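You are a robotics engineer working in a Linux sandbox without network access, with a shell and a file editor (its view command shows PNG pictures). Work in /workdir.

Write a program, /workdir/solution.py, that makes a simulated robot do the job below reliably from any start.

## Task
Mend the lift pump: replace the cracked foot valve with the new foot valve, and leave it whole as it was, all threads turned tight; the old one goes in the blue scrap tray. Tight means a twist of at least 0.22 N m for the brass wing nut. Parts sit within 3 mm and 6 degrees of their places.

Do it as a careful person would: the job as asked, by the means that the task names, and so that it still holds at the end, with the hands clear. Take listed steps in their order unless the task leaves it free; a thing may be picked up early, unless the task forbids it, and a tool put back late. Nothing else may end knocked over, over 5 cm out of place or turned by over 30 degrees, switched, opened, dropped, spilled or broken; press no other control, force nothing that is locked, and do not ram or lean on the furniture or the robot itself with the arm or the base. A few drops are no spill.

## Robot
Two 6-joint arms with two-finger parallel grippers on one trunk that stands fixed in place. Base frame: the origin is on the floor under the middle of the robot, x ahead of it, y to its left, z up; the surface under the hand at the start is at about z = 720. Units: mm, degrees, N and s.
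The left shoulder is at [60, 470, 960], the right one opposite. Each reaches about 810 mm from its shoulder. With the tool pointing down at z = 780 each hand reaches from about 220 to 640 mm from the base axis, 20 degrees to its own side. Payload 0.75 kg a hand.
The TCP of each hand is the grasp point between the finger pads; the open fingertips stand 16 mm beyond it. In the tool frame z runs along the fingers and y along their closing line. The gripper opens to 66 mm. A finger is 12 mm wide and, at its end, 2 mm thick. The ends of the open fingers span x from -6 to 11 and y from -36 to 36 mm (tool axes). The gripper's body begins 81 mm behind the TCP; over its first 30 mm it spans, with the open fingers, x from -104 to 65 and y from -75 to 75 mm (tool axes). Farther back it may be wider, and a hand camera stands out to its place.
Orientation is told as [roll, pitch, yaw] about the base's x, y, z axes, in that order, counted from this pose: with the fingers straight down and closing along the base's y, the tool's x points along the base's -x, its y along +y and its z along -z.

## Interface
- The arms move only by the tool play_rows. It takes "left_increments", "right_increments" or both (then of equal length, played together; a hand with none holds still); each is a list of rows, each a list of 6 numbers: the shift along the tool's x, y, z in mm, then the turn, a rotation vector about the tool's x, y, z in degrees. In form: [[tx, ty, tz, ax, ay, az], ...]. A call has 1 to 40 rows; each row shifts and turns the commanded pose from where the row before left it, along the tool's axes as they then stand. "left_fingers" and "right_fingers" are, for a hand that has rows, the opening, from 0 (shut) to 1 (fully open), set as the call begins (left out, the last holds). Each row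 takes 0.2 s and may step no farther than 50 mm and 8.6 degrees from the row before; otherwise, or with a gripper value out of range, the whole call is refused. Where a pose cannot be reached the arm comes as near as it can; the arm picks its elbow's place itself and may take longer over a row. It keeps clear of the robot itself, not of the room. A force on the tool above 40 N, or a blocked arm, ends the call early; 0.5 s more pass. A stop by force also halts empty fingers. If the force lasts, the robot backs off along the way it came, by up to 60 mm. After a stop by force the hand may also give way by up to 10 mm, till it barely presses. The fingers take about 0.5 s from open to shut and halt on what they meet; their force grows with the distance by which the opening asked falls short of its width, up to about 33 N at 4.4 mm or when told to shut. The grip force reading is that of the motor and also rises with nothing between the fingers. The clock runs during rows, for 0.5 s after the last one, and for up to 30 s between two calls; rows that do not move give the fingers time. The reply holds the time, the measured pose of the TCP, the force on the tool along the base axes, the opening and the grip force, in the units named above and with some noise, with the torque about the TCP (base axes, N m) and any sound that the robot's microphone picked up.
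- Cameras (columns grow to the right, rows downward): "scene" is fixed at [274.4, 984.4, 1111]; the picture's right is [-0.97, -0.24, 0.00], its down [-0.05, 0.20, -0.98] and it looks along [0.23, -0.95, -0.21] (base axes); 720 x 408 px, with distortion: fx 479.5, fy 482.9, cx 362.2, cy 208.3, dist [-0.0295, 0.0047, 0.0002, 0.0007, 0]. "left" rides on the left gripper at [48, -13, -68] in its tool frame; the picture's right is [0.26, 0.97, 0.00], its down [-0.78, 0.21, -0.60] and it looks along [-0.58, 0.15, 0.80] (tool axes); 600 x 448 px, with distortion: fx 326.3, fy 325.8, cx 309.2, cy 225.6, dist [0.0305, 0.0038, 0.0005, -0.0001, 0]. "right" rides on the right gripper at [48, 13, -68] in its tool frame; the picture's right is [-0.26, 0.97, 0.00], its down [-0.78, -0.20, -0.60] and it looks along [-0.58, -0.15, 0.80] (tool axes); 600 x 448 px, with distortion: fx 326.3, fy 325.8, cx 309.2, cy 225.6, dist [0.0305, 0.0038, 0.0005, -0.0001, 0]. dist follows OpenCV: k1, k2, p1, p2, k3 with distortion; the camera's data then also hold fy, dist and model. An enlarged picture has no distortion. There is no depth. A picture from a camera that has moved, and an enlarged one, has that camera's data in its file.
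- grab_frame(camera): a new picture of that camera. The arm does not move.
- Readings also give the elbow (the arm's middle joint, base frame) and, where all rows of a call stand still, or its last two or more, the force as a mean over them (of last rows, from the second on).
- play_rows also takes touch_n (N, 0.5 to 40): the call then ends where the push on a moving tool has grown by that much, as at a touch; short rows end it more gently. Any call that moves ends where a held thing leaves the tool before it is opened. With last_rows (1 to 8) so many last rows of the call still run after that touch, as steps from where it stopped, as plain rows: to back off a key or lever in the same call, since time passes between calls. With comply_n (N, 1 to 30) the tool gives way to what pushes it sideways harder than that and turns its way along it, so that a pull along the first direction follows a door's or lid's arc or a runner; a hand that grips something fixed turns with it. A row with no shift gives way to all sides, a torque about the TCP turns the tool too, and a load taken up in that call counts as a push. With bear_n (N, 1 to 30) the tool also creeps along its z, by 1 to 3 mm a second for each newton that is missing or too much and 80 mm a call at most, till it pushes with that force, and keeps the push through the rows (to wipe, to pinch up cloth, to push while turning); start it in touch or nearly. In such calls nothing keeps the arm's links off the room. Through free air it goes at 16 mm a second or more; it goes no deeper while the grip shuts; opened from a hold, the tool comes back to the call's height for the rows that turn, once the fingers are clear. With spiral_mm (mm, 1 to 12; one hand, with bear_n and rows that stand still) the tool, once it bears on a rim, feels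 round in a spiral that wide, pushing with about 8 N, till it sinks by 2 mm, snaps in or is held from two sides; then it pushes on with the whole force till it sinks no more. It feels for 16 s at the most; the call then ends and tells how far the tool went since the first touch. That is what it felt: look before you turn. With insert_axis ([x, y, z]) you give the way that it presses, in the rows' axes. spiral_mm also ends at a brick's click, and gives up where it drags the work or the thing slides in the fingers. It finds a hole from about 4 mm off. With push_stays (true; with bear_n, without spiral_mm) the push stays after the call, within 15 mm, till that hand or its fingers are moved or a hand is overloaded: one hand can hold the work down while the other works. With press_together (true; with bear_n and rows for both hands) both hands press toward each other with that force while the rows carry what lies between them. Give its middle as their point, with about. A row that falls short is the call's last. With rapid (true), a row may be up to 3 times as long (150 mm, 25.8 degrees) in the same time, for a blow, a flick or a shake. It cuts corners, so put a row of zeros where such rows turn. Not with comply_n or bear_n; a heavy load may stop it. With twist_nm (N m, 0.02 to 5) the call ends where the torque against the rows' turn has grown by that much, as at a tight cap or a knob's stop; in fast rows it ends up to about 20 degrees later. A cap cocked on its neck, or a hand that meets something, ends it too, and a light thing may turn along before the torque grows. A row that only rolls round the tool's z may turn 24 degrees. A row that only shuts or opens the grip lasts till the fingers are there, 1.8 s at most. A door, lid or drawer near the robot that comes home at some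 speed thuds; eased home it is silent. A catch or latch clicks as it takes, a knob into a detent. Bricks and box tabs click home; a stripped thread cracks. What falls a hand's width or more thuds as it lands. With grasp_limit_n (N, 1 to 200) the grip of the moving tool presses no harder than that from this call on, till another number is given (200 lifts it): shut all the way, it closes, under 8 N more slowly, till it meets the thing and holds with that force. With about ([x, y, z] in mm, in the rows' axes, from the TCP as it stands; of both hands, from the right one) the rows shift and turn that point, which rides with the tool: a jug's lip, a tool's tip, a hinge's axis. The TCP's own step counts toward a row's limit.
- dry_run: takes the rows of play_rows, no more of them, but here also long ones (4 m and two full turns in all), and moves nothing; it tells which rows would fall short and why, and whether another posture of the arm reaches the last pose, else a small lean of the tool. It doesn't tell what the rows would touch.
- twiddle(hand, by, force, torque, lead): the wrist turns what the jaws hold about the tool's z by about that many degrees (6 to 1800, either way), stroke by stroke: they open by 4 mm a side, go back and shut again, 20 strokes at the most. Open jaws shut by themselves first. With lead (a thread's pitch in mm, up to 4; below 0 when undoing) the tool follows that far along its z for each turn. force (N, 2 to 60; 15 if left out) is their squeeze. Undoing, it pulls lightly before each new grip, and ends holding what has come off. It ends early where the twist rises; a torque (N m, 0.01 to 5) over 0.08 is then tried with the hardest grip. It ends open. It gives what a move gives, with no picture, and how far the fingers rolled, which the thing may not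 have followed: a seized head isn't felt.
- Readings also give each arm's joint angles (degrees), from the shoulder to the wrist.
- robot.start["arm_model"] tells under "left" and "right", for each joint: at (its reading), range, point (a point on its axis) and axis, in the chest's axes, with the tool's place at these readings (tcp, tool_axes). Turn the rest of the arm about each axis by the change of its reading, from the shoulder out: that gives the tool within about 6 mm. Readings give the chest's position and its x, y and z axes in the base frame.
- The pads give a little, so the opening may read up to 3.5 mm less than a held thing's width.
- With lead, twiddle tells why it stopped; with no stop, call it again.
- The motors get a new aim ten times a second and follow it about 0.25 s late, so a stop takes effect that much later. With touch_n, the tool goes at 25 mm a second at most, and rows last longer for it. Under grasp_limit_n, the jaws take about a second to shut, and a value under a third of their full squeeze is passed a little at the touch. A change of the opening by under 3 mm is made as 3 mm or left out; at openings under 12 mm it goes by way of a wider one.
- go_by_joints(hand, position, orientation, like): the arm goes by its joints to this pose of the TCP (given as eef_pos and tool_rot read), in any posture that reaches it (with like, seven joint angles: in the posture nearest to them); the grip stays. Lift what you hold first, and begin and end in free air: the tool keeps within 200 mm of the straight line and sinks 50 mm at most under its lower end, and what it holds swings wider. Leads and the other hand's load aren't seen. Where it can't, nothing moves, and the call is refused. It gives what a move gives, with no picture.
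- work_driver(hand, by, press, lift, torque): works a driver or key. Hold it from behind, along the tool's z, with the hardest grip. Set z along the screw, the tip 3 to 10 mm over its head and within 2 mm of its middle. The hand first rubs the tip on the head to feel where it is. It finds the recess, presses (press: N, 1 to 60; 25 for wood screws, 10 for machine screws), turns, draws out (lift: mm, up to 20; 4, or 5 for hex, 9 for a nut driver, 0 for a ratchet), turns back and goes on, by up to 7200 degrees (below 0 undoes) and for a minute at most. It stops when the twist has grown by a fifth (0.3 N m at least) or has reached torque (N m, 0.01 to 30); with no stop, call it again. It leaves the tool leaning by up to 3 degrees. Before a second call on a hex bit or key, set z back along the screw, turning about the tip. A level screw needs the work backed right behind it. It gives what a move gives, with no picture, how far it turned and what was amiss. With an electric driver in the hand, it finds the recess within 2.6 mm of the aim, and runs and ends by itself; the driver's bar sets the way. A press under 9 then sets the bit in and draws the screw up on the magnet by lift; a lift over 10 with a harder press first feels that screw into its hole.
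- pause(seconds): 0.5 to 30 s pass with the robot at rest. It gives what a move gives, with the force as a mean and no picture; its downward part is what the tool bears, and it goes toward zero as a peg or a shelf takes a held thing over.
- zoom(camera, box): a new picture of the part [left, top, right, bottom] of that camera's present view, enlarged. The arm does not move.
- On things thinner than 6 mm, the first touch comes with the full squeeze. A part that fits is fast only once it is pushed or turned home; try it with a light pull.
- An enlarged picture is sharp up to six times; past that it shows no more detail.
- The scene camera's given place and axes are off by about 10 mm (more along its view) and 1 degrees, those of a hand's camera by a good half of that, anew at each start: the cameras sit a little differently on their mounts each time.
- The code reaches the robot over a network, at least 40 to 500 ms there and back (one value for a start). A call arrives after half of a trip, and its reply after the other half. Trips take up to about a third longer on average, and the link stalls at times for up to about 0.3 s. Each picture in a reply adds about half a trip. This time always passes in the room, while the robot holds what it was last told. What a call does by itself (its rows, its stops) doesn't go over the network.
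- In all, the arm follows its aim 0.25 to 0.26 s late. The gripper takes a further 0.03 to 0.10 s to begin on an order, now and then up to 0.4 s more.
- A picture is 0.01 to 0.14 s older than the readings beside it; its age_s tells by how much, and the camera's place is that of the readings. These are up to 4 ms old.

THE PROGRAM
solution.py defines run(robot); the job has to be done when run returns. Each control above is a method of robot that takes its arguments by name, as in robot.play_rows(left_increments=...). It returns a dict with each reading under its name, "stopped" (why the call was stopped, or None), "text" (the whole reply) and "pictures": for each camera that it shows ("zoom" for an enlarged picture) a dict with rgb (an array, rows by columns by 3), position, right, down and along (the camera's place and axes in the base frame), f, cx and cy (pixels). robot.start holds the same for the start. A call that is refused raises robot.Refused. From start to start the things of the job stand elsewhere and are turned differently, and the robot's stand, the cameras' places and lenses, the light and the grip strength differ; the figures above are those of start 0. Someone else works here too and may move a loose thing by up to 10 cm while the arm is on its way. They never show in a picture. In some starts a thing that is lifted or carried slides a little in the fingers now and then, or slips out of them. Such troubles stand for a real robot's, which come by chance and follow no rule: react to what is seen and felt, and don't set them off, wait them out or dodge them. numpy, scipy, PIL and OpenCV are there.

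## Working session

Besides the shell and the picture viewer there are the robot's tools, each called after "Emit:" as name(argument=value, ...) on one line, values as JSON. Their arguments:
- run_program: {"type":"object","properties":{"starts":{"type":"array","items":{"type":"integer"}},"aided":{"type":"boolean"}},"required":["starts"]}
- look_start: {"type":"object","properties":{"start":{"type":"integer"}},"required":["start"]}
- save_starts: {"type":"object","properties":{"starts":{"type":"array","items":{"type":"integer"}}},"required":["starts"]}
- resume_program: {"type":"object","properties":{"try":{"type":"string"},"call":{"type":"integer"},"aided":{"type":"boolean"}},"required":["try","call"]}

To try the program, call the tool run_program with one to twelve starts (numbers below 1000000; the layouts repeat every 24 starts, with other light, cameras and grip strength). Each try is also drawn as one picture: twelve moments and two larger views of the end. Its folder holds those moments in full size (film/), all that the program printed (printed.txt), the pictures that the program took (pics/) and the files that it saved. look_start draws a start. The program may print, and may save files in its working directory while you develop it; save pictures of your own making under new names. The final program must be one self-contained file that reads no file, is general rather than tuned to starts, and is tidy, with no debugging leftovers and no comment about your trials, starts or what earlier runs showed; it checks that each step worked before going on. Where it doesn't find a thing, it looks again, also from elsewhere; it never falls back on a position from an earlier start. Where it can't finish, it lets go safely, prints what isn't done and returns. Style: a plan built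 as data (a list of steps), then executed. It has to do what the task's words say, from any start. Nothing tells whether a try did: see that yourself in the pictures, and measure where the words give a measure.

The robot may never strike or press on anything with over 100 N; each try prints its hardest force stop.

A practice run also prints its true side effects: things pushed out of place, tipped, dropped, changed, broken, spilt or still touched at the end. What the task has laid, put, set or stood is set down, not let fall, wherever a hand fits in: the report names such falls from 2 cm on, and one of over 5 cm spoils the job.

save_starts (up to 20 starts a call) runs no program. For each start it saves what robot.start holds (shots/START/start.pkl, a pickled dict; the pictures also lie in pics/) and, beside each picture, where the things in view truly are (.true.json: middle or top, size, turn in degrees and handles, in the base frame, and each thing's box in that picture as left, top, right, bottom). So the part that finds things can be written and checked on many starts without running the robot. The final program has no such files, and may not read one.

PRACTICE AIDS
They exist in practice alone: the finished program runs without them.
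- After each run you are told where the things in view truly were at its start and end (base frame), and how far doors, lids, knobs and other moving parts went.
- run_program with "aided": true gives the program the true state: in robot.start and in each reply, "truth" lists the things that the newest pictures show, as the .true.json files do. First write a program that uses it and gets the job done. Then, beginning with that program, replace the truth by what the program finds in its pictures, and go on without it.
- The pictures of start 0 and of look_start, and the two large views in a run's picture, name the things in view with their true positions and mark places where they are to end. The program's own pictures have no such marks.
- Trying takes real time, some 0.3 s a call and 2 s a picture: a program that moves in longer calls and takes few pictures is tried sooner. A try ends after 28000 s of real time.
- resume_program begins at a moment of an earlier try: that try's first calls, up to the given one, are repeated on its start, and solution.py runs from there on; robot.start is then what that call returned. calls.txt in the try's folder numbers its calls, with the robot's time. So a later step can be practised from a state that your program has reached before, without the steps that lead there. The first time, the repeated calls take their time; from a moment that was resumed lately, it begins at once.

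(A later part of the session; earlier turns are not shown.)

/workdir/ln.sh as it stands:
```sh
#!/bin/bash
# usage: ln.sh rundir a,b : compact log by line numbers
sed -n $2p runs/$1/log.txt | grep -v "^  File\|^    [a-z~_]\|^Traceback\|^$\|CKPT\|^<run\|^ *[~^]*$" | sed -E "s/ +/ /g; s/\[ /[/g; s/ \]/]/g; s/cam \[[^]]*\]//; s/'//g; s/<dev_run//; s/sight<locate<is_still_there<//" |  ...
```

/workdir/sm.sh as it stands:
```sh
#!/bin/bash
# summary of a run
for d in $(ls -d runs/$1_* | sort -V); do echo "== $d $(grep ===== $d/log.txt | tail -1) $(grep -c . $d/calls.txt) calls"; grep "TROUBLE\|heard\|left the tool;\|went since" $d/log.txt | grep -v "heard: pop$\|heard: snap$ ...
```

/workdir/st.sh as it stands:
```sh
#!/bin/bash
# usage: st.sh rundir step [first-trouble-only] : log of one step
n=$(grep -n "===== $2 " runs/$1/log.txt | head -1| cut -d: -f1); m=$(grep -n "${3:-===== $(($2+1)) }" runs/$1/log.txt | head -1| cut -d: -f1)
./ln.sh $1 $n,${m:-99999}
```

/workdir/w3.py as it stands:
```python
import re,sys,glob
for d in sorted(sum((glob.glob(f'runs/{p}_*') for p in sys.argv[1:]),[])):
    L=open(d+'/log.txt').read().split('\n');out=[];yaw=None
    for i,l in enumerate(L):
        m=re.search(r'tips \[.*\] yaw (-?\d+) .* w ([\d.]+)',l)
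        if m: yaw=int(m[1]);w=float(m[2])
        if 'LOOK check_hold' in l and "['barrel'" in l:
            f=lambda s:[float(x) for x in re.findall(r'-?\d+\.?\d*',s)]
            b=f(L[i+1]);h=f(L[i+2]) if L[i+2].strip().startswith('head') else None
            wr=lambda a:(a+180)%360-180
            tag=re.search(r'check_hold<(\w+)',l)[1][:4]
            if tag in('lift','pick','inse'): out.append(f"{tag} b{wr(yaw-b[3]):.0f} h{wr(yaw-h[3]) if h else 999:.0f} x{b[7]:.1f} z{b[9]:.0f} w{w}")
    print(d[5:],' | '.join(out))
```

Emit:
run_program(starts=[67,69,70,72,73,74,75,76,77,78,271,80], aided=true)

```text
start 67: the program ran to its end; ended at 1081 s after 650 calls; force stops 0; side effects: none; picture: runs/046_start67/film.png
truly, at the start (base frame, mm): new foot valve middle [303.0, 319.0, 732.0], turned -178.0 degrees; pump barrel middle [432.0, 330.0, 810.0], turned -90.0 degrees; pump head middle [455.0, 330.0, 872.0], turned -90.0 degrees; brass wing nut middle [455.0, 382.0, 884.0], turned -90.0 degrees; brass wing nut middle [455.0, 278.0, 884.0], turned -90.0 degrees; red pump knob middle [455.0, 330.0, 913.0], turned -90.0 degrees; blue scrap tray top [380.0, 10.0, 724.0], turned -90.0 degrees; blue scrap tray middle [380.0, 10.0, 734.0], turned -90.0 degrees
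truly, at the end (base frame, mm): pump barrel middle [430.0, 330.0, 810.0], turned -90.0 degrees; pump plunger middle [454.0, 330.0, 844.0], turned -91.0 degrees; pump head middle [454.0, 330.0, 872.0], turned -90.0 degrees; brass wing nut middle [455.0, 382.0, 884.0], turned 24.0 degrees; brass wing nut middle [455.0, 278.0, 884.0], turned -7.0 degrees; red pump knob middle [454.0, 330.0, 913.0], turned -86.0 degrees; cracked foot valve middle [381.0, 13.0, 736.0], turned -166.0 degrees; blue scrap tray top [380.0, 10.0, 724.0], turned -90.0 degrees; pale roller middle [470.0, -497.0, 793.0], turned -90.0 degrees; pale roller middle [470.0, -575.0, 793.0], turned -90.0 degrees; brass bush middle [345.0, -490.0, 731.0], turned -90.0 degrees; brass bush middle [345.0, -558.0, 731.0], turned -90.0 degrees; brass bush middle [275.0, -496.0, 731.0], turned -90.0 degrees; dark king roller middle [470.0, -653.0, 805.0], turned -90.0 degrees; roller holder middle [470.0, -575.0, 734.0], turned -90.0 degrees; brass bush middle [275.0, -564.0, 731.0], turned -90.0 degrees
done

start 69: the program ran to its end; ended at 1450 s after 852 calls; force stops 0; side effects: none; picture: runs/046_start69/film.png
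truly, at the start (base frame, mm): new foot valve middle [389.0, 350.0, 732.0], turned 29.0 degrees; pump barrel middle [532.0, 280.0, 810.0], turned -90.0 degrees; pump plunger middle [555.0, 280.0, 844.0], turned -90.0 degrees; pump head middle [555.0, 280.0, 872.0], turned -90.0 degrees; brass wing nut middle [555.0, 332.0, 884.0], turned -90.0 degrees; brass wing nut middle [555.0, 228.0, 884.0], turned -90.0 degrees; red pump knob middle [555.0, 280.0, 913.0], turned -90.0 degrees; blue scrap tray top [480.0, -40.0, 724.0], turned -90.0 degrees; blue scrap tray middle [480.0, -40.0, 734.0], turned -90.0 degrees
truly, at the end (base frame, mm): new foot valve middle [556.0, 279.0, 767.0], turned 62.0 degrees; pump barrel middle [531.0, 280.0, 810.0], turned -91.0 degrees; pump plunger middle [555.0, 280.0, 844.0], turned -91.0 degrees; pump head middle [555.0, 280.0, 872.0], turned -90.0 degrees; brass wing nut middle [555.0, 332.0, 884.0], turned 1.0 degrees; brass wing nut middle [555.0, 228.0, 884.0], turned -104.0 degrees; red pump knob middle [555.0, 280.0, 913.0], turned -94.0 degrees; cracked foot valve middle [488.0, -58.0, 736.0], turned 75.0 degrees; blue scrap tray top [480.0, -40.0, 724.0], turned -90.0 degrees; brass bush middle [375.0, -546.0, 731.0], turned -90.0 degrees; brass bush middle [445.0, -540.0, 731.0], turned -90.0 degrees; pale roller middle [570.0, -547.0, 793.0], turned -90.0 degrees; brass bush middle [375.0, -614.0, 731.0], turned -90.0 degrees; brass bush middle [445.0, -608.0, 731.0], turned -90.0 degrees; pale roller middle [570.0, -625.0, 793.0], turned -90.0 degrees; brass bush middle [375.0, -682.0, 731.0], turned -90.0 degrees
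trouble 5 a part slipped out of the fingers
trouble 5 a part slipped out of the fingers
done

start 70: the program ran to its end; ended at 1220 s after 746 calls; force stops 0; side effects: none; picture: runs/046_start70/film.png
truly, at the start (base frame, mm): new foot valve middle [370.0, 385.0, 732.0], turned 99.0 degrees; pump barrel middle [532.0, 280.0, 810.0], turned -90.0 degrees; pump plunger middle [555.0, 280.0, 844.0], turned -90.0 degrees; pump head middle [555.0, 280.0, 872.0], turned -90.0 degrees; brass wing nut middle [555.0, 332.0, 884.0], turned -90.0 degrees; brass wing nut middle [555.0, 228.0, 884.0], turned -90.0 degrees; red pump knob middle [555.0, 280.0, 913.0], turned -90.0 degrees; blue scrap tray top [480.0, -40.0, 724.0], turned -90.0 degrees; brass bush middle [375.0, -546.0, 731.0], turned -90.0 degrees; brass bush middle [445.0, -540.0, 731.0], turned -90.0 degrees; pale roller middle [570.0, -547.0, 793.0], turned -90.0 degrees; brass bush middle [375.0, -614.0, 731.0], turned -90.0 degrees; brass bush middle [445.0, -608.0, 731.0], turned -90.0 degrees; pale roller middle [570.0, -625.0, 793.0], turned -90.0 degrees; brass bush middle [445.0, -676.0, 731.0], turned -90.0 degrees; brass bush middle [375.0, -682.0, 731.0], turned -90.0 degrees
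truly, at the end (base frame, mm): pump barrel middle [530.0, 280.0, 810.0], turned -90.0 degrees; pump plunger middle [554.0, 281.0, 844.0], turned -89.0 degrees; pump head middle [554.0, 280.0, 872.0], turned -90.0 degrees; brass wing nut middle [555.0, 332.0, 884.0], turned 36.0 degrees; brass wing nut middle [555.0, 228.0, 884.0], turned -132.0 degrees; red pump knob middle [554.0, 280.0, 913.0], turned -87.0 degrees; cracked foot valve middle [483.0, -28.0, 736.0], turned -107.0 degrees; blue scrap tray top [480.0, -40.0, 724.0], turned -90.0 degrees; brass bush middle [375.0, -546.0, 731.0], turned -90.0 degrees; brass bush middle [445.0, -540.0, 731.0], turned -90.0 degrees; pale roller middle [570.0, -547.0, 793.0], turned -90.0 degrees; brass bush middle [375.0, -614.0, 731.0], turned -90.0 degrees; brass bush middle [445.0, -608.0, 731.0], turned -90.0 degrees; pale roller middle [570.0, -625.0, 793.0], turned -90.0 degrees; brass bush middle [445.0, -676.0, 731.0], turned -90.0 degrees; brass bush middle [375.0, -682.0, 731.0], turned -90.0 degrees
done

start 72: the program ran to its end; ended at 1321 s after 836 calls; force stops 0; side effects: none; picture: runs/046_start72/film.png
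truly, at the start (base frame, mm): new foot valve middle [396.0, 290.0, 732.0], turned -60.0 degrees; pump barrel middle [532.0, 280.0, 810.0], turned -90.0 degrees; pump plunger middle [555.0, 280.0, 844.0], turned -90.0 degrees; pump head middle [555.0, 280.0, 872.0], turned -90.0 degrees; brass wing nut middle [555.0, 332.0, 884.0], turned -90.0 degrees; brass wing nut middle [555.0, 228.0, 884.0], turned -90.0 degrees; red pump knob middle [555.0, 280.0, 913.0], turned -90.0 degrees; blue scrap tray top [480.0, -40.0, 724.0], turned -90.0 degrees; blue scrap tray middle [480.0, -40.0, 734.0], turned -90.0 degrees
truly, at the end (base frame, mm): pump barrel middle [532.0, 280.0, 810.0], turned -88.0 degrees; pump plunger middle [555.0, 280.0, 845.0], turned -88.0 degrees; pump head middle [556.0, 279.0, 872.0], turned -90.0 degrees; brass wing nut middle [555.0, 332.0, 885.0], turned 70.0 degrees; brass wing nut middle [555.0, 228.0, 884.0], turned -54.0 degrees; red pump knob middle [555.0, 280.0, 913.0], turned -94.0 degrees; cracked foot valve middle [488.0, -27.0, 736.0], turned -104.0 degrees; blue scrap tray top [480.0, -40.0, 724.0], turned -90.0 degrees; brass bush middle [375.0, -546.0, 731.0], turned -90.0 degrees; brass bush middle [445.0, -540.0, 731.0], turned -90.0 degrees; pale roller middle [570.0, -547.0, 793.0], turned -90.0 degrees; brass bush middle [375.0, -614.0, 731.0], turned -90.0 degrees; brass bush middle [445.0, -608.0, 731.0], turned -90.0 degrees; pale roller middle [570.0, -625.0, 793.0], turned -90.0 degrees; brass bush middle [375.0, -682.0, 731.0], turned -90.0 degrees; brass bush middle [445.0, -676.0, 731.0], turned -90.0 degrees
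trouble 8 a part slipped out of the fingers
trouble 10 a part slipped out of the fingers
trouble 13 a part slipped out of the fingers
done

start 73: the program ran to its end; ended at 1147 s after 712 calls; force stops 0; side effects: none; picture: runs/046_start73/film.png
truly, at the start (base frame, mm): new foot valve middle [352.0, 366.0, 732.0], turned 127.0 degrees; pump barrel middle [482.0, 330.0, 810.0], turned -90.0 degrees; pump head middle [505.0, 330.0, 872.0], turned -90.0 degrees; brass wing nut middle [505.0, 382.0, 884.0], turned -90.0 degrees; brass wing nut middle [505.0, 278.0, 884.0], turned -90.0 degrees; red pump knob middle [505.0, 330.0, 913.0], turned -90.0 degrees; blue scrap tray top [430.0, 10.0, 724.0], turned -90.0 degrees; pale roller middle [520.0, -497.0, 793.0], turned -90.0 degrees; brass bush middle [395.0, -490.0, 731.0], turned -90.0 degrees; pale roller middle [520.0, -575.0, 793.0], turned -90.0 degrees; brass bush middle [325.0, -496.0, 731.0], turned -90.0 degrees; brass bush middle [395.0, -558.0, 731.0], turned -90.0 degrees; brass bush middle [325.0, -564.0, 731.0], turned -90.0 degrees; dark king roller middle [520.0, -653.0, 805.0], turned -90.0 degrees; brass bush middle [395.0, -626.0, 731.0], turned -90.0 degrees; roller holder middle [520.0, -575.0, 734.0], turned -90.0 degrees
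truly, at the end (base frame, mm): pump barrel middle [481.0, 330.0, 810.0], turned -90.0 degrees; pump plunger middle [505.0, 329.0, 844.0], turned -90.0 degrees; pump head middle [505.0, 329.0, 872.0], turned -90.0 degrees; brass wing nut middle [505.0, 382.0, 884.0], turned 20.0 degrees; brass wing nut middle [505.0, 278.0, 884.0], turned 6.0 degrees; red pump knob middle [505.0, 329.0, 913.0], turned -93.0 degrees; cracked foot valve middle [439.0, 11.0, 736.0], turned -165.0 degrees; blue scrap tray top [430.0, 10.0, 724.0], turned -90.0 degrees; pale roller middle [520.0, -497.0, 793.0], turned -90.0 degrees; brass bush middle [395.0, -490.0, 731.0], turned -90.0 degrees; pale roller middle [520.0, -575.0, 793.0], turned -90.0 degrees; brass bush middle [325.0, -496.0, 731.0], turned -90.0 degrees; brass bush middle [395.0, -558.0, 731.0], turned -90.0 degrees; brass bush middle [325.0, -564.0, 731.0], turned -90.0 degrees; dark king roller middle [520.0, -653.0, 805.0], turned -90.0 degrees; brass bush middle [395.0, -626.0, 731.0], turned -90.0 degrees
done

start 74: the program ran to its end; ended at 1283 s after 790 calls; force stops 0; side effects: none; picture: runs/046_start74/film.png
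truly, at the start (base frame, mm): new foot valve middle [391.0, 263.0, 732.0], turned 102.0 degrees; pump barrel middle [532.0, 280.0, 810.0], turned -90.0 degrees; pump plunger middle [555.0, 280.0, 844.0], turned -90.0 degrees; pump head middle [555.0, 280.0, 872.0], turned -90.0 degrees; brass wing nut middle [555.0, 332.0, 884.0], turned -90.0 degrees; brass wing nut middle [555.0, 228.0, 884.0], turned -90.0 degrees; red pump knob middle [555.0, 280.0, 913.0], turned -90.0 degrees; blue scrap tray top [480.0, -40.0, 724.0], turned -90.0 degrees; brass bush middle [375.0, -546.0, 731.0], turned -90.0 degrees; brass bush middle [445.0, -540.0, 731.0], turned -90.0 degrees; pale roller middle [570.0, -547.0, 793.0], turned -90.0 degrees; brass bush middle [375.0, -614.0, 731.0], turned -90.0 degrees; brass bush middle [445.0, -608.0, 731.0], turned -90.0 degrees; pale roller middle [570.0, -625.0, 793.0], turned -90.0 degrees; brass bush middle [445.0, -676.0, 731.0], turned -90.0 degrees; brass bush middle [375.0, -682.0, 731.0], turned -90.0 degrees
truly, at the end (base frame, mm): pump barrel middle [531.0, 280.0, 810.0], turned -90.0 degrees; pump plunger middle [554.0, 280.0, 844.0], turned -90.0 degrees; pump head middle [554.0, 280.0, 872.0], turned -90.0 degrees; brass wing nut middle [555.0, 332.0, 884.0], turned 16.0 degrees; brass wing nut middle [555.0, 228.0, 884.0], turned -66.0 degrees; red pump knob middle [554.0, 281.0, 913.0], turned -98.0 degrees; cracked foot valve middle [483.0, -29.0, 736.0], turned -105.0 degrees; blue scrap tray top [480.0, -40.0, 724.0], turned -90.0 degrees; brass bush middle [375.0, -546.0, 731.0], turned -90.0 degrees; brass bush middle [445.0, -540.0, 731.0], turned -90.0 degrees; pale roller middle [570.0, -547.0, 793.0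], turned -90.0 degrees; brass bush middle [375.0, -614.0, 731.0], turned -90.0 degrees; brass bush middle [445.0, -608.0, 731.0], turned -90.0 degrees; pale roller middle [570.0, -625.0, 793.0], turned -90.0 degrees; brass bush middle [445.0, -676.0, 731.0], turned -90.0 degrees; brass bush middle [375.0, -682.0, 731.0], turned -90.0 degrees
done

start 75: the program ran to its end; ended at 1127 s after 691 calls; force stops 0; side effects: none; picture: runs/046_start75/film.png
truly, at the start (base frame, mm): new foot valve middle [333.0, 363.0, 732.0], turned 94.0 degrees; pump barrel middle [432.0, 280.0, 810.0], turned -90.0 degrees; pump plunger middle [455.0, 280.0, 844.0], turned -90.0 degrees; pump head middle [455.0, 280.0, 872.0], turned -90.0 degrees; brass wing nut middle [455.0, 332.0, 884.0], turned -90.0 degrees; brass wing nut middle [455.0, 228.0, 884.0], turned -90.0 degrees; red pump knob middle [455.0, 280.0, 913.0], turned -90.0 degrees; blue scrap tray top [380.0, -40.0, 724.0], turned -90.0 degrees; pale roller middle [470.0, -547.0, 793.0], turned -90.0 degrees; pale roller middle [470.0, -625.0, 793.0], turned -90.0 degrees; brass bush middle [345.0, -540.0, 731.0], turned -90.0 degrees; brass bush middle [345.0, -608.0, 731.0], turned -90.0 degrees; roller holder middle [470.0, -625.0, 734.0], turned -90.0 degrees; dark king roller middle [470.0, -703.0, 805.0], turned -90.0 degrees; brass bush middle [345.0, -676.0, 731.0], turned -90.0 degrees; brass bush middle [275.0, -682.0, 731.0], turned -90.0 degrees
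truly, at the end (base frame, mm): pump barrel middle [433.0, 281.0, 810.0], turned -90.0 degrees; pump plunger middle [456.0, 281.0, 844.0], turned -90.0 degrees; pump head middle [455.0, 281.0, 872.0], turned -90.0 degrees; brass wing nut middle [455.0, 332.0, 884.0], turned -120.0 degrees; brass wing nut middle [455.0, 228.0, 884.0], turned -106.0 degrees; red pump knob middle [456.0, 281.0, 913.0], turned -89.0 degrees; cracked foot valve middle [380.0, -25.0, 736.0], turned 180.0 degrees; blue scrap tray top [380.0, -40.0, 724.0], turned -90.0 degrees; pale roller middle [470.0, -547.0, 793.0], turned -90.0 degrees; pale roller middle [470.0, -625.0, 793.0], turned -90.0 degrees; brass bush middle [345.0, -540.0, 731.0], turned -90.0 degrees; brass bush middle [345.0, -608.0, 731.0], turned -90.0 degrees; roller holder middle [470.0, -625.0, 734.0], turned -90.0 degrees; dark king roller middle [470.0, -703.0, 805.0], turned -90.0 degrees; brass bush middle [345.0, -676.0, 731.0], turned -90.0 degrees; brass bush middle [275.0, -682.0, 731.0], turned -90.0 degrees
done

start 76: the program ran to its end; ended at 1508 s after 828 calls; force stops 0; side effects: none; picture: runs/046_start76/film.png
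truly, at the start (base frame, mm): new foot valve middle [381.0, 291.0, 732.0], turned -120.0 degrees; pump barrel middle [532.0, 280.0, 810.0], turned -90.0 degrees; pump head middle [555.0, 280.0, 872.0], turned -90.0 degrees; brass wing nut middle [555.0, 332.0, 884.0], turned -90.0 degrees; brass wing nut middle [555.0, 228.0, 884.0], turned -90.0 degrees; red pump knob middle [555.0, 280.0, 913.0], turned -90.0 degrees; blue scrap tray top [480.0, -40.0, 724.0], turned -90.0 degrees; brass bush middle [375.0, -546.0, 731.0], turned -90.0 degrees; brass bush middle [445.0, -540.0, 731.0], turned -90.0 degrees; pale roller middle [570.0, -547.0, 793.0], turned -90.0 degrees; brass bush middle [375.0, -614.0, 731.0], turned -90.0 degrees; brass bush middle [445.0, -608.0, 731.0], turned -90.0 degrees; pale roller middle [570.0, -625.0, 793.0], turned -90.0 degrees; brass bush middle [445.0, -676.0, 731.0], turned -90.0 degrees; brass bush middle [375.0, -682.0, 731.0], turned -90.0 degrees; roller holder middle [570.0, -625.0, 734.0], turned -90.0 degrees
truly, at the end (base frame, mm): pump barrel middle [531.0, 281.0, 810.0], turned -90.0 degrees; pump plunger middle [555.0, 281.0, 844.0], turned -89.0 degrees; pump head middle [555.0, 280.0, 872.0], turned -91.0 degrees; brass wing nut middle [555.0, 332.0, 885.0], turned 89.0 degrees; brass wing nut middle [555.0, 228.0, 884.0], turned -45.0 degrees; red pump knob middle [555.0, 281.0, 913.0], turned -93.0 degrees; cracked foot valve middle [484.0, -28.0, 736.0], turned -105.0 degrees; blue scrap tray top [480.0, -40.0, 724.0], turned -90.0 degrees; brass bush middle [375.0, -546.0, 731.0], turned -90.0 degrees; brass bush middle [445.0, -540.0, 731.0], turned -90.0 degrees; pale roller middle [570.0, -547.0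, 793.0], turned -90.0 degrees; brass bush middle [375.0, -614.0, 731.0], turned -90.0 degrees; brass bush middle [445.0, -608.0, 731.0], turned -90.0 degrees; pale roller middle [570.0, -625.0, 793.0], turned -90.0 degrees; brass bush middle [445.0, -676.0, 731.0], turned -90.0 degrees; brass bush middle [375.0, -682.0, 731.0], turned -90.0 degrees
done

start 77: the program ran to its end; ended at 1167 s after 725 calls; force stops 0; side effects: none; picture: runs/046_start77/film.png
truly, at the start (base frame, mm): new foot valve middle [348.0, 363.0, 732.0], turned -8.0 degrees; pump barrel middle [482.0, 330.0, 810.0], turned -90.0 degrees; pump head middle [505.0, 330.0, 872.0], turned -90.0 degrees; brass wing nut middle [505.0, 382.0, 884.0], turned -90.0 degrees; brass wing nut middle [505.0, 278.0, 884.0], turned -90.0 degrees; red pump knob middle [505.0, 330.0, 913.0], turned -90.0 degrees; blue scrap tray top [430.0, 10.0, 724.0], turned -90.0 degrees; pale roller middle [520.0, -497.0, 793.0], turned -90.0 degrees; brass bush middle [395.0, -490.0, 731.0], turned -90.0 degrees; pale roller middle [520.0, -575.0, 793.0], turned -90.0 degrees; brass bush middle [325.0, -496.0, 731.0], turned -90.0 degrees; brass bush middle [395.0, -558.0, 731.0], turned -90.0 degrees; brass bush middle [325.0, -564.0, 731.0], turned -90.0 degrees; dark king roller middle [520.0, -653.0, 805.0], turned -90.0 degrees; brass bush middle [395.0, -626.0, 731.0], turned -90.0 degrees; roller holder middle [520.0, -575.0, 734.0], turned -90.0 degrees
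truly, at the end (base frame, mm): pump barrel middle [480.0, 330.0, 810.0], turned -90.0 degrees; pump plunger middle [504.0, 330.0, 845.0], turned -91.0 degrees; pump head middle [505.0, 329.0, 872.0], turned -90.0 degrees; brass wing nut middle [505.0, 382.0, 884.0], turned 43.0 degrees; brass wing nut middle [505.0, 278.0, 884.0], turned -101.0 degrees; red pump knob middle [505.0, 329.0, 913.0], turned -88.0 degrees; cracked foot valve middle [431.0, 11.0, 736.0], turned 179.0 degrees; blue scrap tray top [430.0, 10.0, 724.0], turned -90.0 degrees; pale roller middle [520.0, -497.0, 793.0], turned -90.0 degrees; brass bush middle [395.0, -490.0, 731.0], turned -90.0 degrees; pale roller middle [520.0, -575.0, 793.0], turned -90.0 degrees; brass bush middle [325.0, -496.0, 731.0], turned -90.0 degrees; brass bush middle [395.0, -558.0, 731.0], turned -90.0 degrees; brass bush middle [325.0, -564.0, 731.0], turned -90.0 degrees; dark king roller middle [520.0, -653.0, 805.0], turned -90.0 degrees; brass bush middle [395.0, -626.0, 731.0], turned -90.0 degrees
done

start 78: the program ran to its end; ended at 1210 s after 707 calls; force stops 0; side effects: none; picture: runs/046_start78/film.png
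truly, at the start (base frame, mm): new foot valve middle [339.0, 378.0, 732.0], turned 66.0 degrees; pump barrel middle [482.0, 330.0, 810.0], turned -90.0 degrees; pump plunger middle [505.0, 330.0, 844.0], turned -90.0 degrees; pump head middle [505.0, 330.0, 872.0], turned -90.0 degrees; brass wing nut middle [505.0, 382.0, 884.0], turned -90.0 degrees; brass wing nut middle [505.0, 278.0, 884.0], turned -90.0 degrees; red pump knob middle [505.0, 330.0, 913.0], turned -90.0 degrees; pale roller middle [520.0, -497.0, 793.0], turned -90.0 degrees; brass bush middle [395.0, -490.0, 731.0], turned -90.0 degrees; pale roller middle [520.0, -575.0, 793.0], turned -90.0 degrees; brass bush middle [325.0, -496.0, 731.0], turned -90.0 degrees; brass bush middle [395.0, -558.0, 731.0], turned -90.0 degrees; brass bush middle [325.0, -564.0, 731.0], turned -90.0 degrees; dark king roller middle [520.0, -653.0, 805.0], turned -90.0 degrees; brass bush middle [395.0, -626.0, 731.0], turned -90.0 degrees; roller holder middle [520.0, -575.0, 734.0], turned -90.0 degrees
truly, at the end (base frame, mm): pump barrel middle [481.0, 331.0, 810.0], turned -90.0 degrees; pump plunger middle [504.0, 331.0, 844.0], turned -89.0 degrees; pump head middle [505.0, 331.0, 872.0], turned -90.0 degrees; brass wing nut middle [505.0, 382.0, 884.0], turned 51.0 degrees; brass wing nut middle [505.0, 278.0, 884.0], turned -110.0 degrees; red pump knob middle [504.0, 331.0, 913.0], turned -91.0 degrees; cracked foot valve middle [431.0, 9.0, 736.0], turned 179.0 degrees; pale roller middle [520.0, -497.0, 793.0], turned -90.0 degrees; brass bush middle [395.0, -490.0, 731.0], turned -90.0 degrees; pale roller middle [520.0, -575.0, 793.0], turned -90.0 degrees; brass bush middle [325.0, -496.0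, 731.0], turned -90.0 degrees; brass bush middle [395.0, -558.0, 731.0], turned -90.0 degrees; brass bush middle [325.0, -564.0, 731.0], turned -90.0 degrees; dark king roller middle [520.0, -653.0, 805.0], turned -90.0 degrees; brass bush middle [395.0, -626.0, 731.0], turned -90.0 degrees; roller holder middle [520.0, -575.0, 734.0], turned -90.0 degrees
done

start 271: the program ran to its end; ended at 2397 s after 1108 calls; force stops 0; side effects: none; picture: runs/046_start271/film.png
truly, at the start (base frame, mm): new foot valve middle [416.0, -46.0, 732.0], turned 129.0 degrees; pump barrel middle [539.0, -143.0, 810.0], turned -135.0 degrees; pump head middle [555.0, -159.0, 872.0], turned -135.0 degrees; brass wing nut middle [592.0, -122.0, 884.0], turned -135.0 degrees; brass wing nut middle [518.0, -196.0, 884.0], turned -135.0 degrees; red pump knob middle [555.0, -159.0, 913.0], turned -135.0 degrees; blue scrap tray top [276.0, -332.0, 724.0], turned -135.0 degrees; blue scrap tray middle [276.0, -332.0, 734.0], turned -135.0 degrees
truly, at the end (base frame, mm): new foot valve middle [554.0, -160.0, 767.0], turned 83.0 degrees; pump barrel middle [539.0, -144.0, 810.0], turned -133.0 degrees; pump plunger middle [555.0, -159.0, 845.0], turned -133.0 degrees; pump head middle [554.0, -159.0, 872.0], turned -135.0 degrees; brass wing nut middle [592.0, -122.0, 884.0], turned 38.0 degrees; brass wing nut middle [518.0, -196.0, 884.0], turned -43.0 degrees; red pump knob middle [554.0, -159.0, 913.0], turned -149.0 degrees; cracked foot valve middle [296.0, -315.0, 736.0], turned -121.0 degrees; blue scrap tray top [276.0, -332.0, 724.0], turned -135.0 degrees; blue scrap tray middle [276.0, -332.0, 734.0], turned -135.0 degrees; leaflet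 middle [793.0, -250.0, 853.0], turned -136.0 degrees
done

start 80: the program ran to its end; ended at 1483 s after 709 calls; force stops 0; side effects: none; picture: runs/046_start80/film.png
truly, at the start (base frame, mm): new foot valve middle [297.0, 396.0, 732.0], turned -133.0 degrees; pump barrel middle [532.0, 280.0, 810.0], turned -90.0 degrees; pump head middle [555.0, 280.0, 872.0], turned -90.0 degrees; brass wing nut middle [555.0, 332.0, 884.0], turned -90.0 degrees; brass wing nut middle [555.0, 228.0, 884.0], turned -90.0 degrees; red pump knob middle [555.0, 280.0, 913.0], turned -90.0 degrees; blue scrap tray top [480.0, -40.0, 724.0], turned -90.0 degrees; brass bush middle [375.0, -546.0, 731.0], turned -90.0 degrees; brass bush middle [445.0, -540.0, 731.0], turned -90.0 degrees; pale roller middle [570.0, -547.0, 793.0], turned -90.0 degrees; brass bush middle [375.0, -614.0, 731.0], turned -90.0 degrees; brass bush middle [445.0, -608.0, 731.0], turned -90.0 degrees; pale roller middle [570.0, -625.0, 793.0], turned -90.0 degrees; brass bush middle [445.0, -676.0, 731.0], turned -90.0 degrees; brass bush middle [375.0, -682.0, 731.0], turned -90.0 degrees; roller holder middle [570.0, -625.0, 734.0], turned -90.0 degrees
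truly, at the end (base frame, mm): pump barrel middle [531.0, 281.0, 810.0], turned -90.0 degrees; pump plunger middle [554.0, 280.0, 845.0], turned -89.0 degrees; pump head middle [555.0, 280.0, 872.0], turned -90.0 degrees; brass wing nut middle [555.0, 332.0, 884.0], turned 27.0 degrees; brass wing nut middle [555.0, 228.0, 884.0], turned -19.0 degrees; red pump knob middle [554.0, 280.0, 913.0], turned -107.0 degrees; cracked foot valve middle [488.0, -27.0, 736.0], turned -104.0 degrees; blue scrap tray top [480.0, -40.0, 724.0], turned -90.0 degrees; brass bush middle [375.0, -546.0, 731.0], turned -90.0 degrees; brass bush middle [445.0, -540.0, 731.0], turned -90.0 degrees; pale roller middle [570.0, -547.0, 793.0], turned -90.0 degrees; brass bush middle [375.0, -614.0, 731.0], turned -90.0 degrees; brass bush middle [445.0, -608.0, 731.0], turned -90.0 degrees; pale roller middle [570.0, -625.0, 793.0], turned -90.0 degrees; brass bush middle [445.0, -676.0, 731.0], turned -90.0 degrees; brass bush middle [375.0, -682.0, 731.0], turned -90.0 degrees
done
```

```bash
cd /workdir; cp -r src src_046; python w3.py 046 | cut -c1-220; ./sm.sh 046; W=170 ./st.sh 046_start73 14 | tail -14;  W=170 ./st.sh 046_start73 15;  W=170 ./st.sh 046_start73 16
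```

```text
046_start271 lift b59 h59 x11.9 z93 w55.5 | pick b60 h59 x12.3 z94 w55.5 | inse b61 h60 x11.8 z99 w55.5
046_start67 lift b60 h60 x2.2 z95 w55.6 | pick b59 h60 x3.5 z95 w55.6 | inse b59 h59 x3.6 z95 w55.6
046_start69 lift b60 h60 x3.1 z94 w55.5 | pick b59 h60 x2.1 z95 w55.5 | inse b59 h60 x1.1 z95 w55.5
046_start70 lift b60 h61 x2.6 z95 w55.6 | pick b-60 h-60 x2.9 z95 w55.6 | inse b-59 h-59 x1.6 z95 w55.6
046_start72 lift b60 h60 x3.3 z96 w55.6 | pick b-59 h-59 x2.4 z94 w55.6 | pick b-60 h-65 x1.2 z95 w55.6 | inse b-59 h-59 x0.4 z94 w55.6
046_start73 lift b60 h60 x4.6 z95 w55.5 | pick b60 h60 x3.8 z96 w55.5 | inse b60 h60 x4.0 z96 w55.5
046_start74 lift b60 h60 x4.3 z95 w55.4 | pick b-60 h-61 x1.2 z94 w55.4 | inse b-59 h-60 x1.9 z94 w55.4
046_start75 lift b60 h61 x3.9 z95 w55.5 | pick b60 h61 x2.7 z96 w55.5 | inse b60 h60 x4.4 z96 w55.5
046_start76 lift b60 h60 x4.2 z97 w55.5 | pick b-59 h-60 x0.7 z95 w55.5 | inse b-60 h-60 x2.0 z96 w55.5
046_start77 lift b60 h59 x3.7 z93 w55.5 | pick b60 h60 x2.1 z94 w55.5 | inse b61 h61 x1.4 z94 w55.5
046_start78 lift b60 h60 x3.4 z96 w55.7 | pick b59 h60 x1.6 z94 w55.7 | inse b60 h60 x2.5 z94 w55.7
046_start80 lift b60 h60 x2.5 z96 w55.4 | pick b-60 h-60 x3.0 z96 w55.4 | inse b-59 h-59 x0.9 z95 w55.4
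== runs/046_start67 ===== 20 look the pump over real 1463 650 calls
== runs/046_start69 ===== 20 look the pump over real 1905 852 calls
   [212] play_rows: stopped in row 15 (left hand): the held thing left the tool; the commanded pose is now the measured one
TROUBLE 5 Slip('a part slipped out of the fingers')
   [260] play_rows: stopped in row 5 (left hand): the held thing left the tool; the commanded pose is now the measured one
TROUBLE 5 Slip('a part slipped out of the fingers')
== runs/046_start70 ===== 20 look the pump over real 1556 746 calls
== runs/046_start72 ===== 20 look the pump over real 1902 836 calls
   [322] play_rows: stopped in row 8 (left hand): the held thing left the tool; the commanded pose is now the measured one
TROUBLE 8 Slip('a part slipped out of the fingers')
   [385] play_rows: stopped in row 5 (left hand): the held thing left the tool; the commanded pose is now the measured one
TROUBLE 10 Slip('a part slipped out of the fingers')
   [565] play_rows: stopped in row 5 (left hand): the held thing left the tool; the commanded pose is now the measured one
TROUBLE 13 Slip('a part slipped out of the fingers')
== runs/046_start73 ===== 20 look the pump over real 1592 712 calls
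== runs/046_start74 ===== 20 look the pump over real 1639 790 calls
== runs/046_start75 ===== 20 look the pump over real 1508 691 calls
== runs/046_start76 ===== 20 look the pump over real 1963 828 calls
== runs/046_start77 ===== 20 look the pump over real 1531 725 calls
== runs/046_start78 ===== 20 look the pump over real 1589 707 calls
== runs/046_start80 ===== 20 look the pump over real 1831 709 calls
== runs/046_start271 ===== 20 look the pump over real 3074 1108 calls
[629] t=1005 roll<rolls_back<grip_nut<tighten tips [-0.68 -51.59 158.81] yaw 13 q6 38 lean 1.1  F [8 -3 -2] Tz -0.13 w 49.0
[630] t=1006 grip<shut_on<grip_nut<tighten tips [-0.87 -51.83 158.82] yaw 14 q6 38 lean 1.1  F [8 -4 1] Tz -0.23 w 17.8
 [631] play_rows: stopped in row 4 (left hand): the torque grew by the amount asked; the commanded pose is now the measured one
[631] t=1008 roll<turn<tighten tips [-2.25 -51.53 158.95] yaw -15 q6 9 lean 1.5  F [0 0 0] Tz -0.2 w 16.6 stopped in row 4 (left hand): the torque grew by the amount aske
[632] t=1009 roll<turn<is_tight<tighten tips [-2.1 -51.56 158.93] yaw -17 q6 7 lean 1.4  F [-1 -1 0] Tz 0.57 w 16.8
[633] t=1009 roll<turn<is_tight<tighten tips [-1.78 -51.62 158.84] yaw -21 q6 3 lean 1.3  F [6 -4 3] Tz 0.62 w 17.2
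[634] t=1010 roll<turn<is_tight<tighten tips [-1.82 -51.51 158.85] yaw -24 q6 -1 lean 1.4  F [-4 1 1] Tz 0.74 w 17.2
[635] t=1011 bear<relax<back_off<tighten tips [-1.56 -51.58 158.83] yaw -24 q6 0 lean 0.8  F [11 -5 0] Tz 0.18 w 17.2
[636] t=1013 grip<back_off<tighten tips [-1.54 -51.59 158.85] yaw -24 q6 0 lean 0.8  F [2 0 1] Tz 0.02 w 49.2
[637] t=1015 move<back_off<tighten tips [-2.65 -50.98 196.08] yaw -24 q6 0 lean 0.1  F [1 0 -5] Tz -0.11 w 49.2
[638] LOOK sight<locate<is_home<tighten [right nut, head, base]  {right nut: (76, 65), head: (169, 156), base: (131, 117)} 1.0s
 right nut [-0.03 -51.97 151.93 97.47] tilt 0 [-0.01 -0.]
 truth brass wing nut [0. -52.] z [152. 177.] yaw 97.0 tilt 0
===== 15 screw the left wing nut tight real 1429
===== 15 screw the left wing nut tight real 1429
[639] t=1019 move<travel<close_in tips [-1.48 50.4 207.] yaw 35 q6 47 lean 0.9  F [7 -3 -1] Tz -0.11 w 49.2
[640] LOOK close_in<grip_nut [left nut, head, base]  {left nut: (75, 68), head: (129, 115), barrel: (0, 0), base: (92, 88)} 0.2s
 left nut [-0.15 52.15 151.97 124.6] tilt 0 [-0.04 0.05]
 truth brass wing nut [0. 52.] z [152. 177.] yaw 124.0 tilt 0
[641] t=1022 settle<adjust<close_in tips [-0.73 50.17 180.82] yaw 35 q6 46 lean 0.5  F [1 -1 3] Tz 0.14 w 49.2
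[642] t=1025 settle<adjust<close_in tips [-0.85 51.68 179.97] yaw 35 q6 46 lean 0.1  F [1 -1 4] Tz 0.14 w 49.2
[643] LOOK close_in<grip_nut [left nut, head, base]  {left nut: (84, 74), head: (150, 126), barrel: (0, 0), base: (85, 77)} 0.2s
 left nut [-0.15 52.11 151.95 124.46] tilt 0 [-0.04 0.02]
 truth brass wing nut [0. 52.] z [152. 177.] yaw 124.0 tilt 0
[644] t=1027 feel<close_in<grip_nut tips [-0.31 52.24 158.82] yaw 35 q6 46 lean 0.0  F [0 -2 4] Tz 0.08 w 49.2
[645] t=1028 grip<shut_on<grip_nut<tighten tips [-0.38 51.65 158.13] yaw 35 q6 46 lean 0.1  F [-2 -2 3] Tz 0.1 w 17.8
 [646] play_rows: stopped in row 6 (left hand): the torque grew by the amount asked; the commanded pose is now the measured one
[646] t=1031 roll<turn<tighten tips [-1.06 51.76 157.82] yaw -9 q6 2 lean 0.2  F [2 0 2] Tz 0.01 w 16.9 stopped in row 6 (left hand): the torque grew by the amount asked;
[647] t=1032 roll<turn<is_tight<tighten tips [-1.06 51.77 157.82] yaw -11 q6 0 lean 0.2  F [0 -1 2] Tz 0.7 w 17.2
[648] t=1033 bear<relax<back_off<tighten tips [-1.06 51.76 157.82] yaw -12 q6 0 lean 0.2  F [1 -1 0] Tz 0.28 w 17.2
[649] t=1034 grip<back_off<tighten tips [-0.95 51.76 157.84] yaw -12 q6 0 lean 0.2  F [2 0 -1] Tz 0.03 w 49.2
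[650] t=1036 move<back_off<tighten tips [-1.26 53.06 192.51] yaw -12 q6 0 lean 0.2  F [0 0 -5] Tz 0.08 w 49.2
[651] LOOK sight<locate<is_home<tighten [left nut, head, base]  {left nut: (82, 75), head: (122, 103), base: (127, 112)} 1.0s
 left nut [-0.03 52.1 151.92 109.55] tilt 0 [-0. -0.02]
 truth brass wing nut [0. 52.] z [152. 177.] yaw 110.0 tilt 0
===== 16 try the right wing nut again real 1461
===== 16 try the right wing nut again real 1461
[652] t=1039 move<travel<close_in tips [1.37 -49.08 205.27] yaw 7 q6 31 lean 0.4  F [-8 5 -2] Tz -0.15 w 49.2
[653] LOOK close_in<grip_nut [right nut, head, barrel, base]  {right nut: (76, 66), head: (132, 125), barrel: (47, 44), base: (186, 177)} 0.2s
 right nut [-0.02 -51.9 151.9 97.5] tilt 0 [-0. 0.01]
 truth brass wing nut [0. -52.] z [152. 177.] yaw 97.0 tilt 0
[654] t=1042 settle<adjust<close_in tips [1.28 -50.59 178.64] yaw 8 q6 32 lean 0.3  F [1 0 2] Tz 0.13 w 49.2
[655] t=1044 settle<adjust<close_in tips [-0.2 -51.55 180.73] yaw 7 q6 31 lean 0.1  F [1 -1 3] Tz 0.12 w 49.2
[656] LOOK close_in<grip_nut [right nut, head, barrel, base]  {right nut: (83, 64), head: (114, 105), barrel: (63, 62), base: (217, 202)} 1.2s
 right nut [-0.02 -51.92 151.95 97.43] tilt 0 [-0.03 -0.01]
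 truth brass wing nut [0. -52.] z [152. 177.] yaw 97.0 tilt 0
[657] t=1048 feel<close_in<grip_nut tips [0.14 -51.4 157.85] yaw 7 q6 31 lean 0.1  F [1 -1 3] Tz 0.1 w 49.2
[658] t=1049 grip<shut_on<grip_nut<tighten tips [0.36 -51.94 157.76] yaw 7 q6 31 lean 0.1  F [0 -3 3] Tz 0.16 w 17.8
 [659] play_rows: stopped in row 4 (left hand): the torque grew by the amount asked; the commanded pose is now the measured one
[659] t=1051 roll<turn<tighten tips [-0.65 -52.06 157.27] yaw -25 q6 -1 lean 0.2  F [1 0 2] Tz -0.08 w 17.2 stopped in row 4 (left hand): the torque grew by the amount as
[660] t=1052 roll<turn<is_tight<tighten tips [-0.67 -52.14 157.28] yaw -27 q6 -3 lean 0.2  F [2 -3 1] Tz 0.78 w 17.4
[661] t=1053 bear<relax<back_off<tighten tips [-0.8 -52.13 157.3] yaw -26 q6 -3 lean 0.3  F [-4 2 -2] Tz 0.16 w 17.2
[662] t=1055 grip<back_off<tighten tips [-0.71 -52.12 157.3] yaw -26 q6 -3 lean 0.3  F [2 -1 1] Tz 0.0 w 49.4
[663] t=1056 move<back_off<tighten tips [-1.09 -52.1 192.78] yaw -26 q6 -3 lean 0.4  F [0 0 -4] Tz -0.05 w 49.4
[664] LOOK sight<locate<is_home<tighten [right nut, head, base]  {right nut: (77, 67), head: (173, 160), barrel: (2, 2), base: (121, 112)} 0.9s
 right nut [-0.01 -52.01 152.01 95.93] tilt 0 [-0.02 0.]
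 truth brass wing nut [0. -52.] z [152. 177.] yaw 96.0 tilt 0
===== 17 put the knob on the plunger real 1494
```

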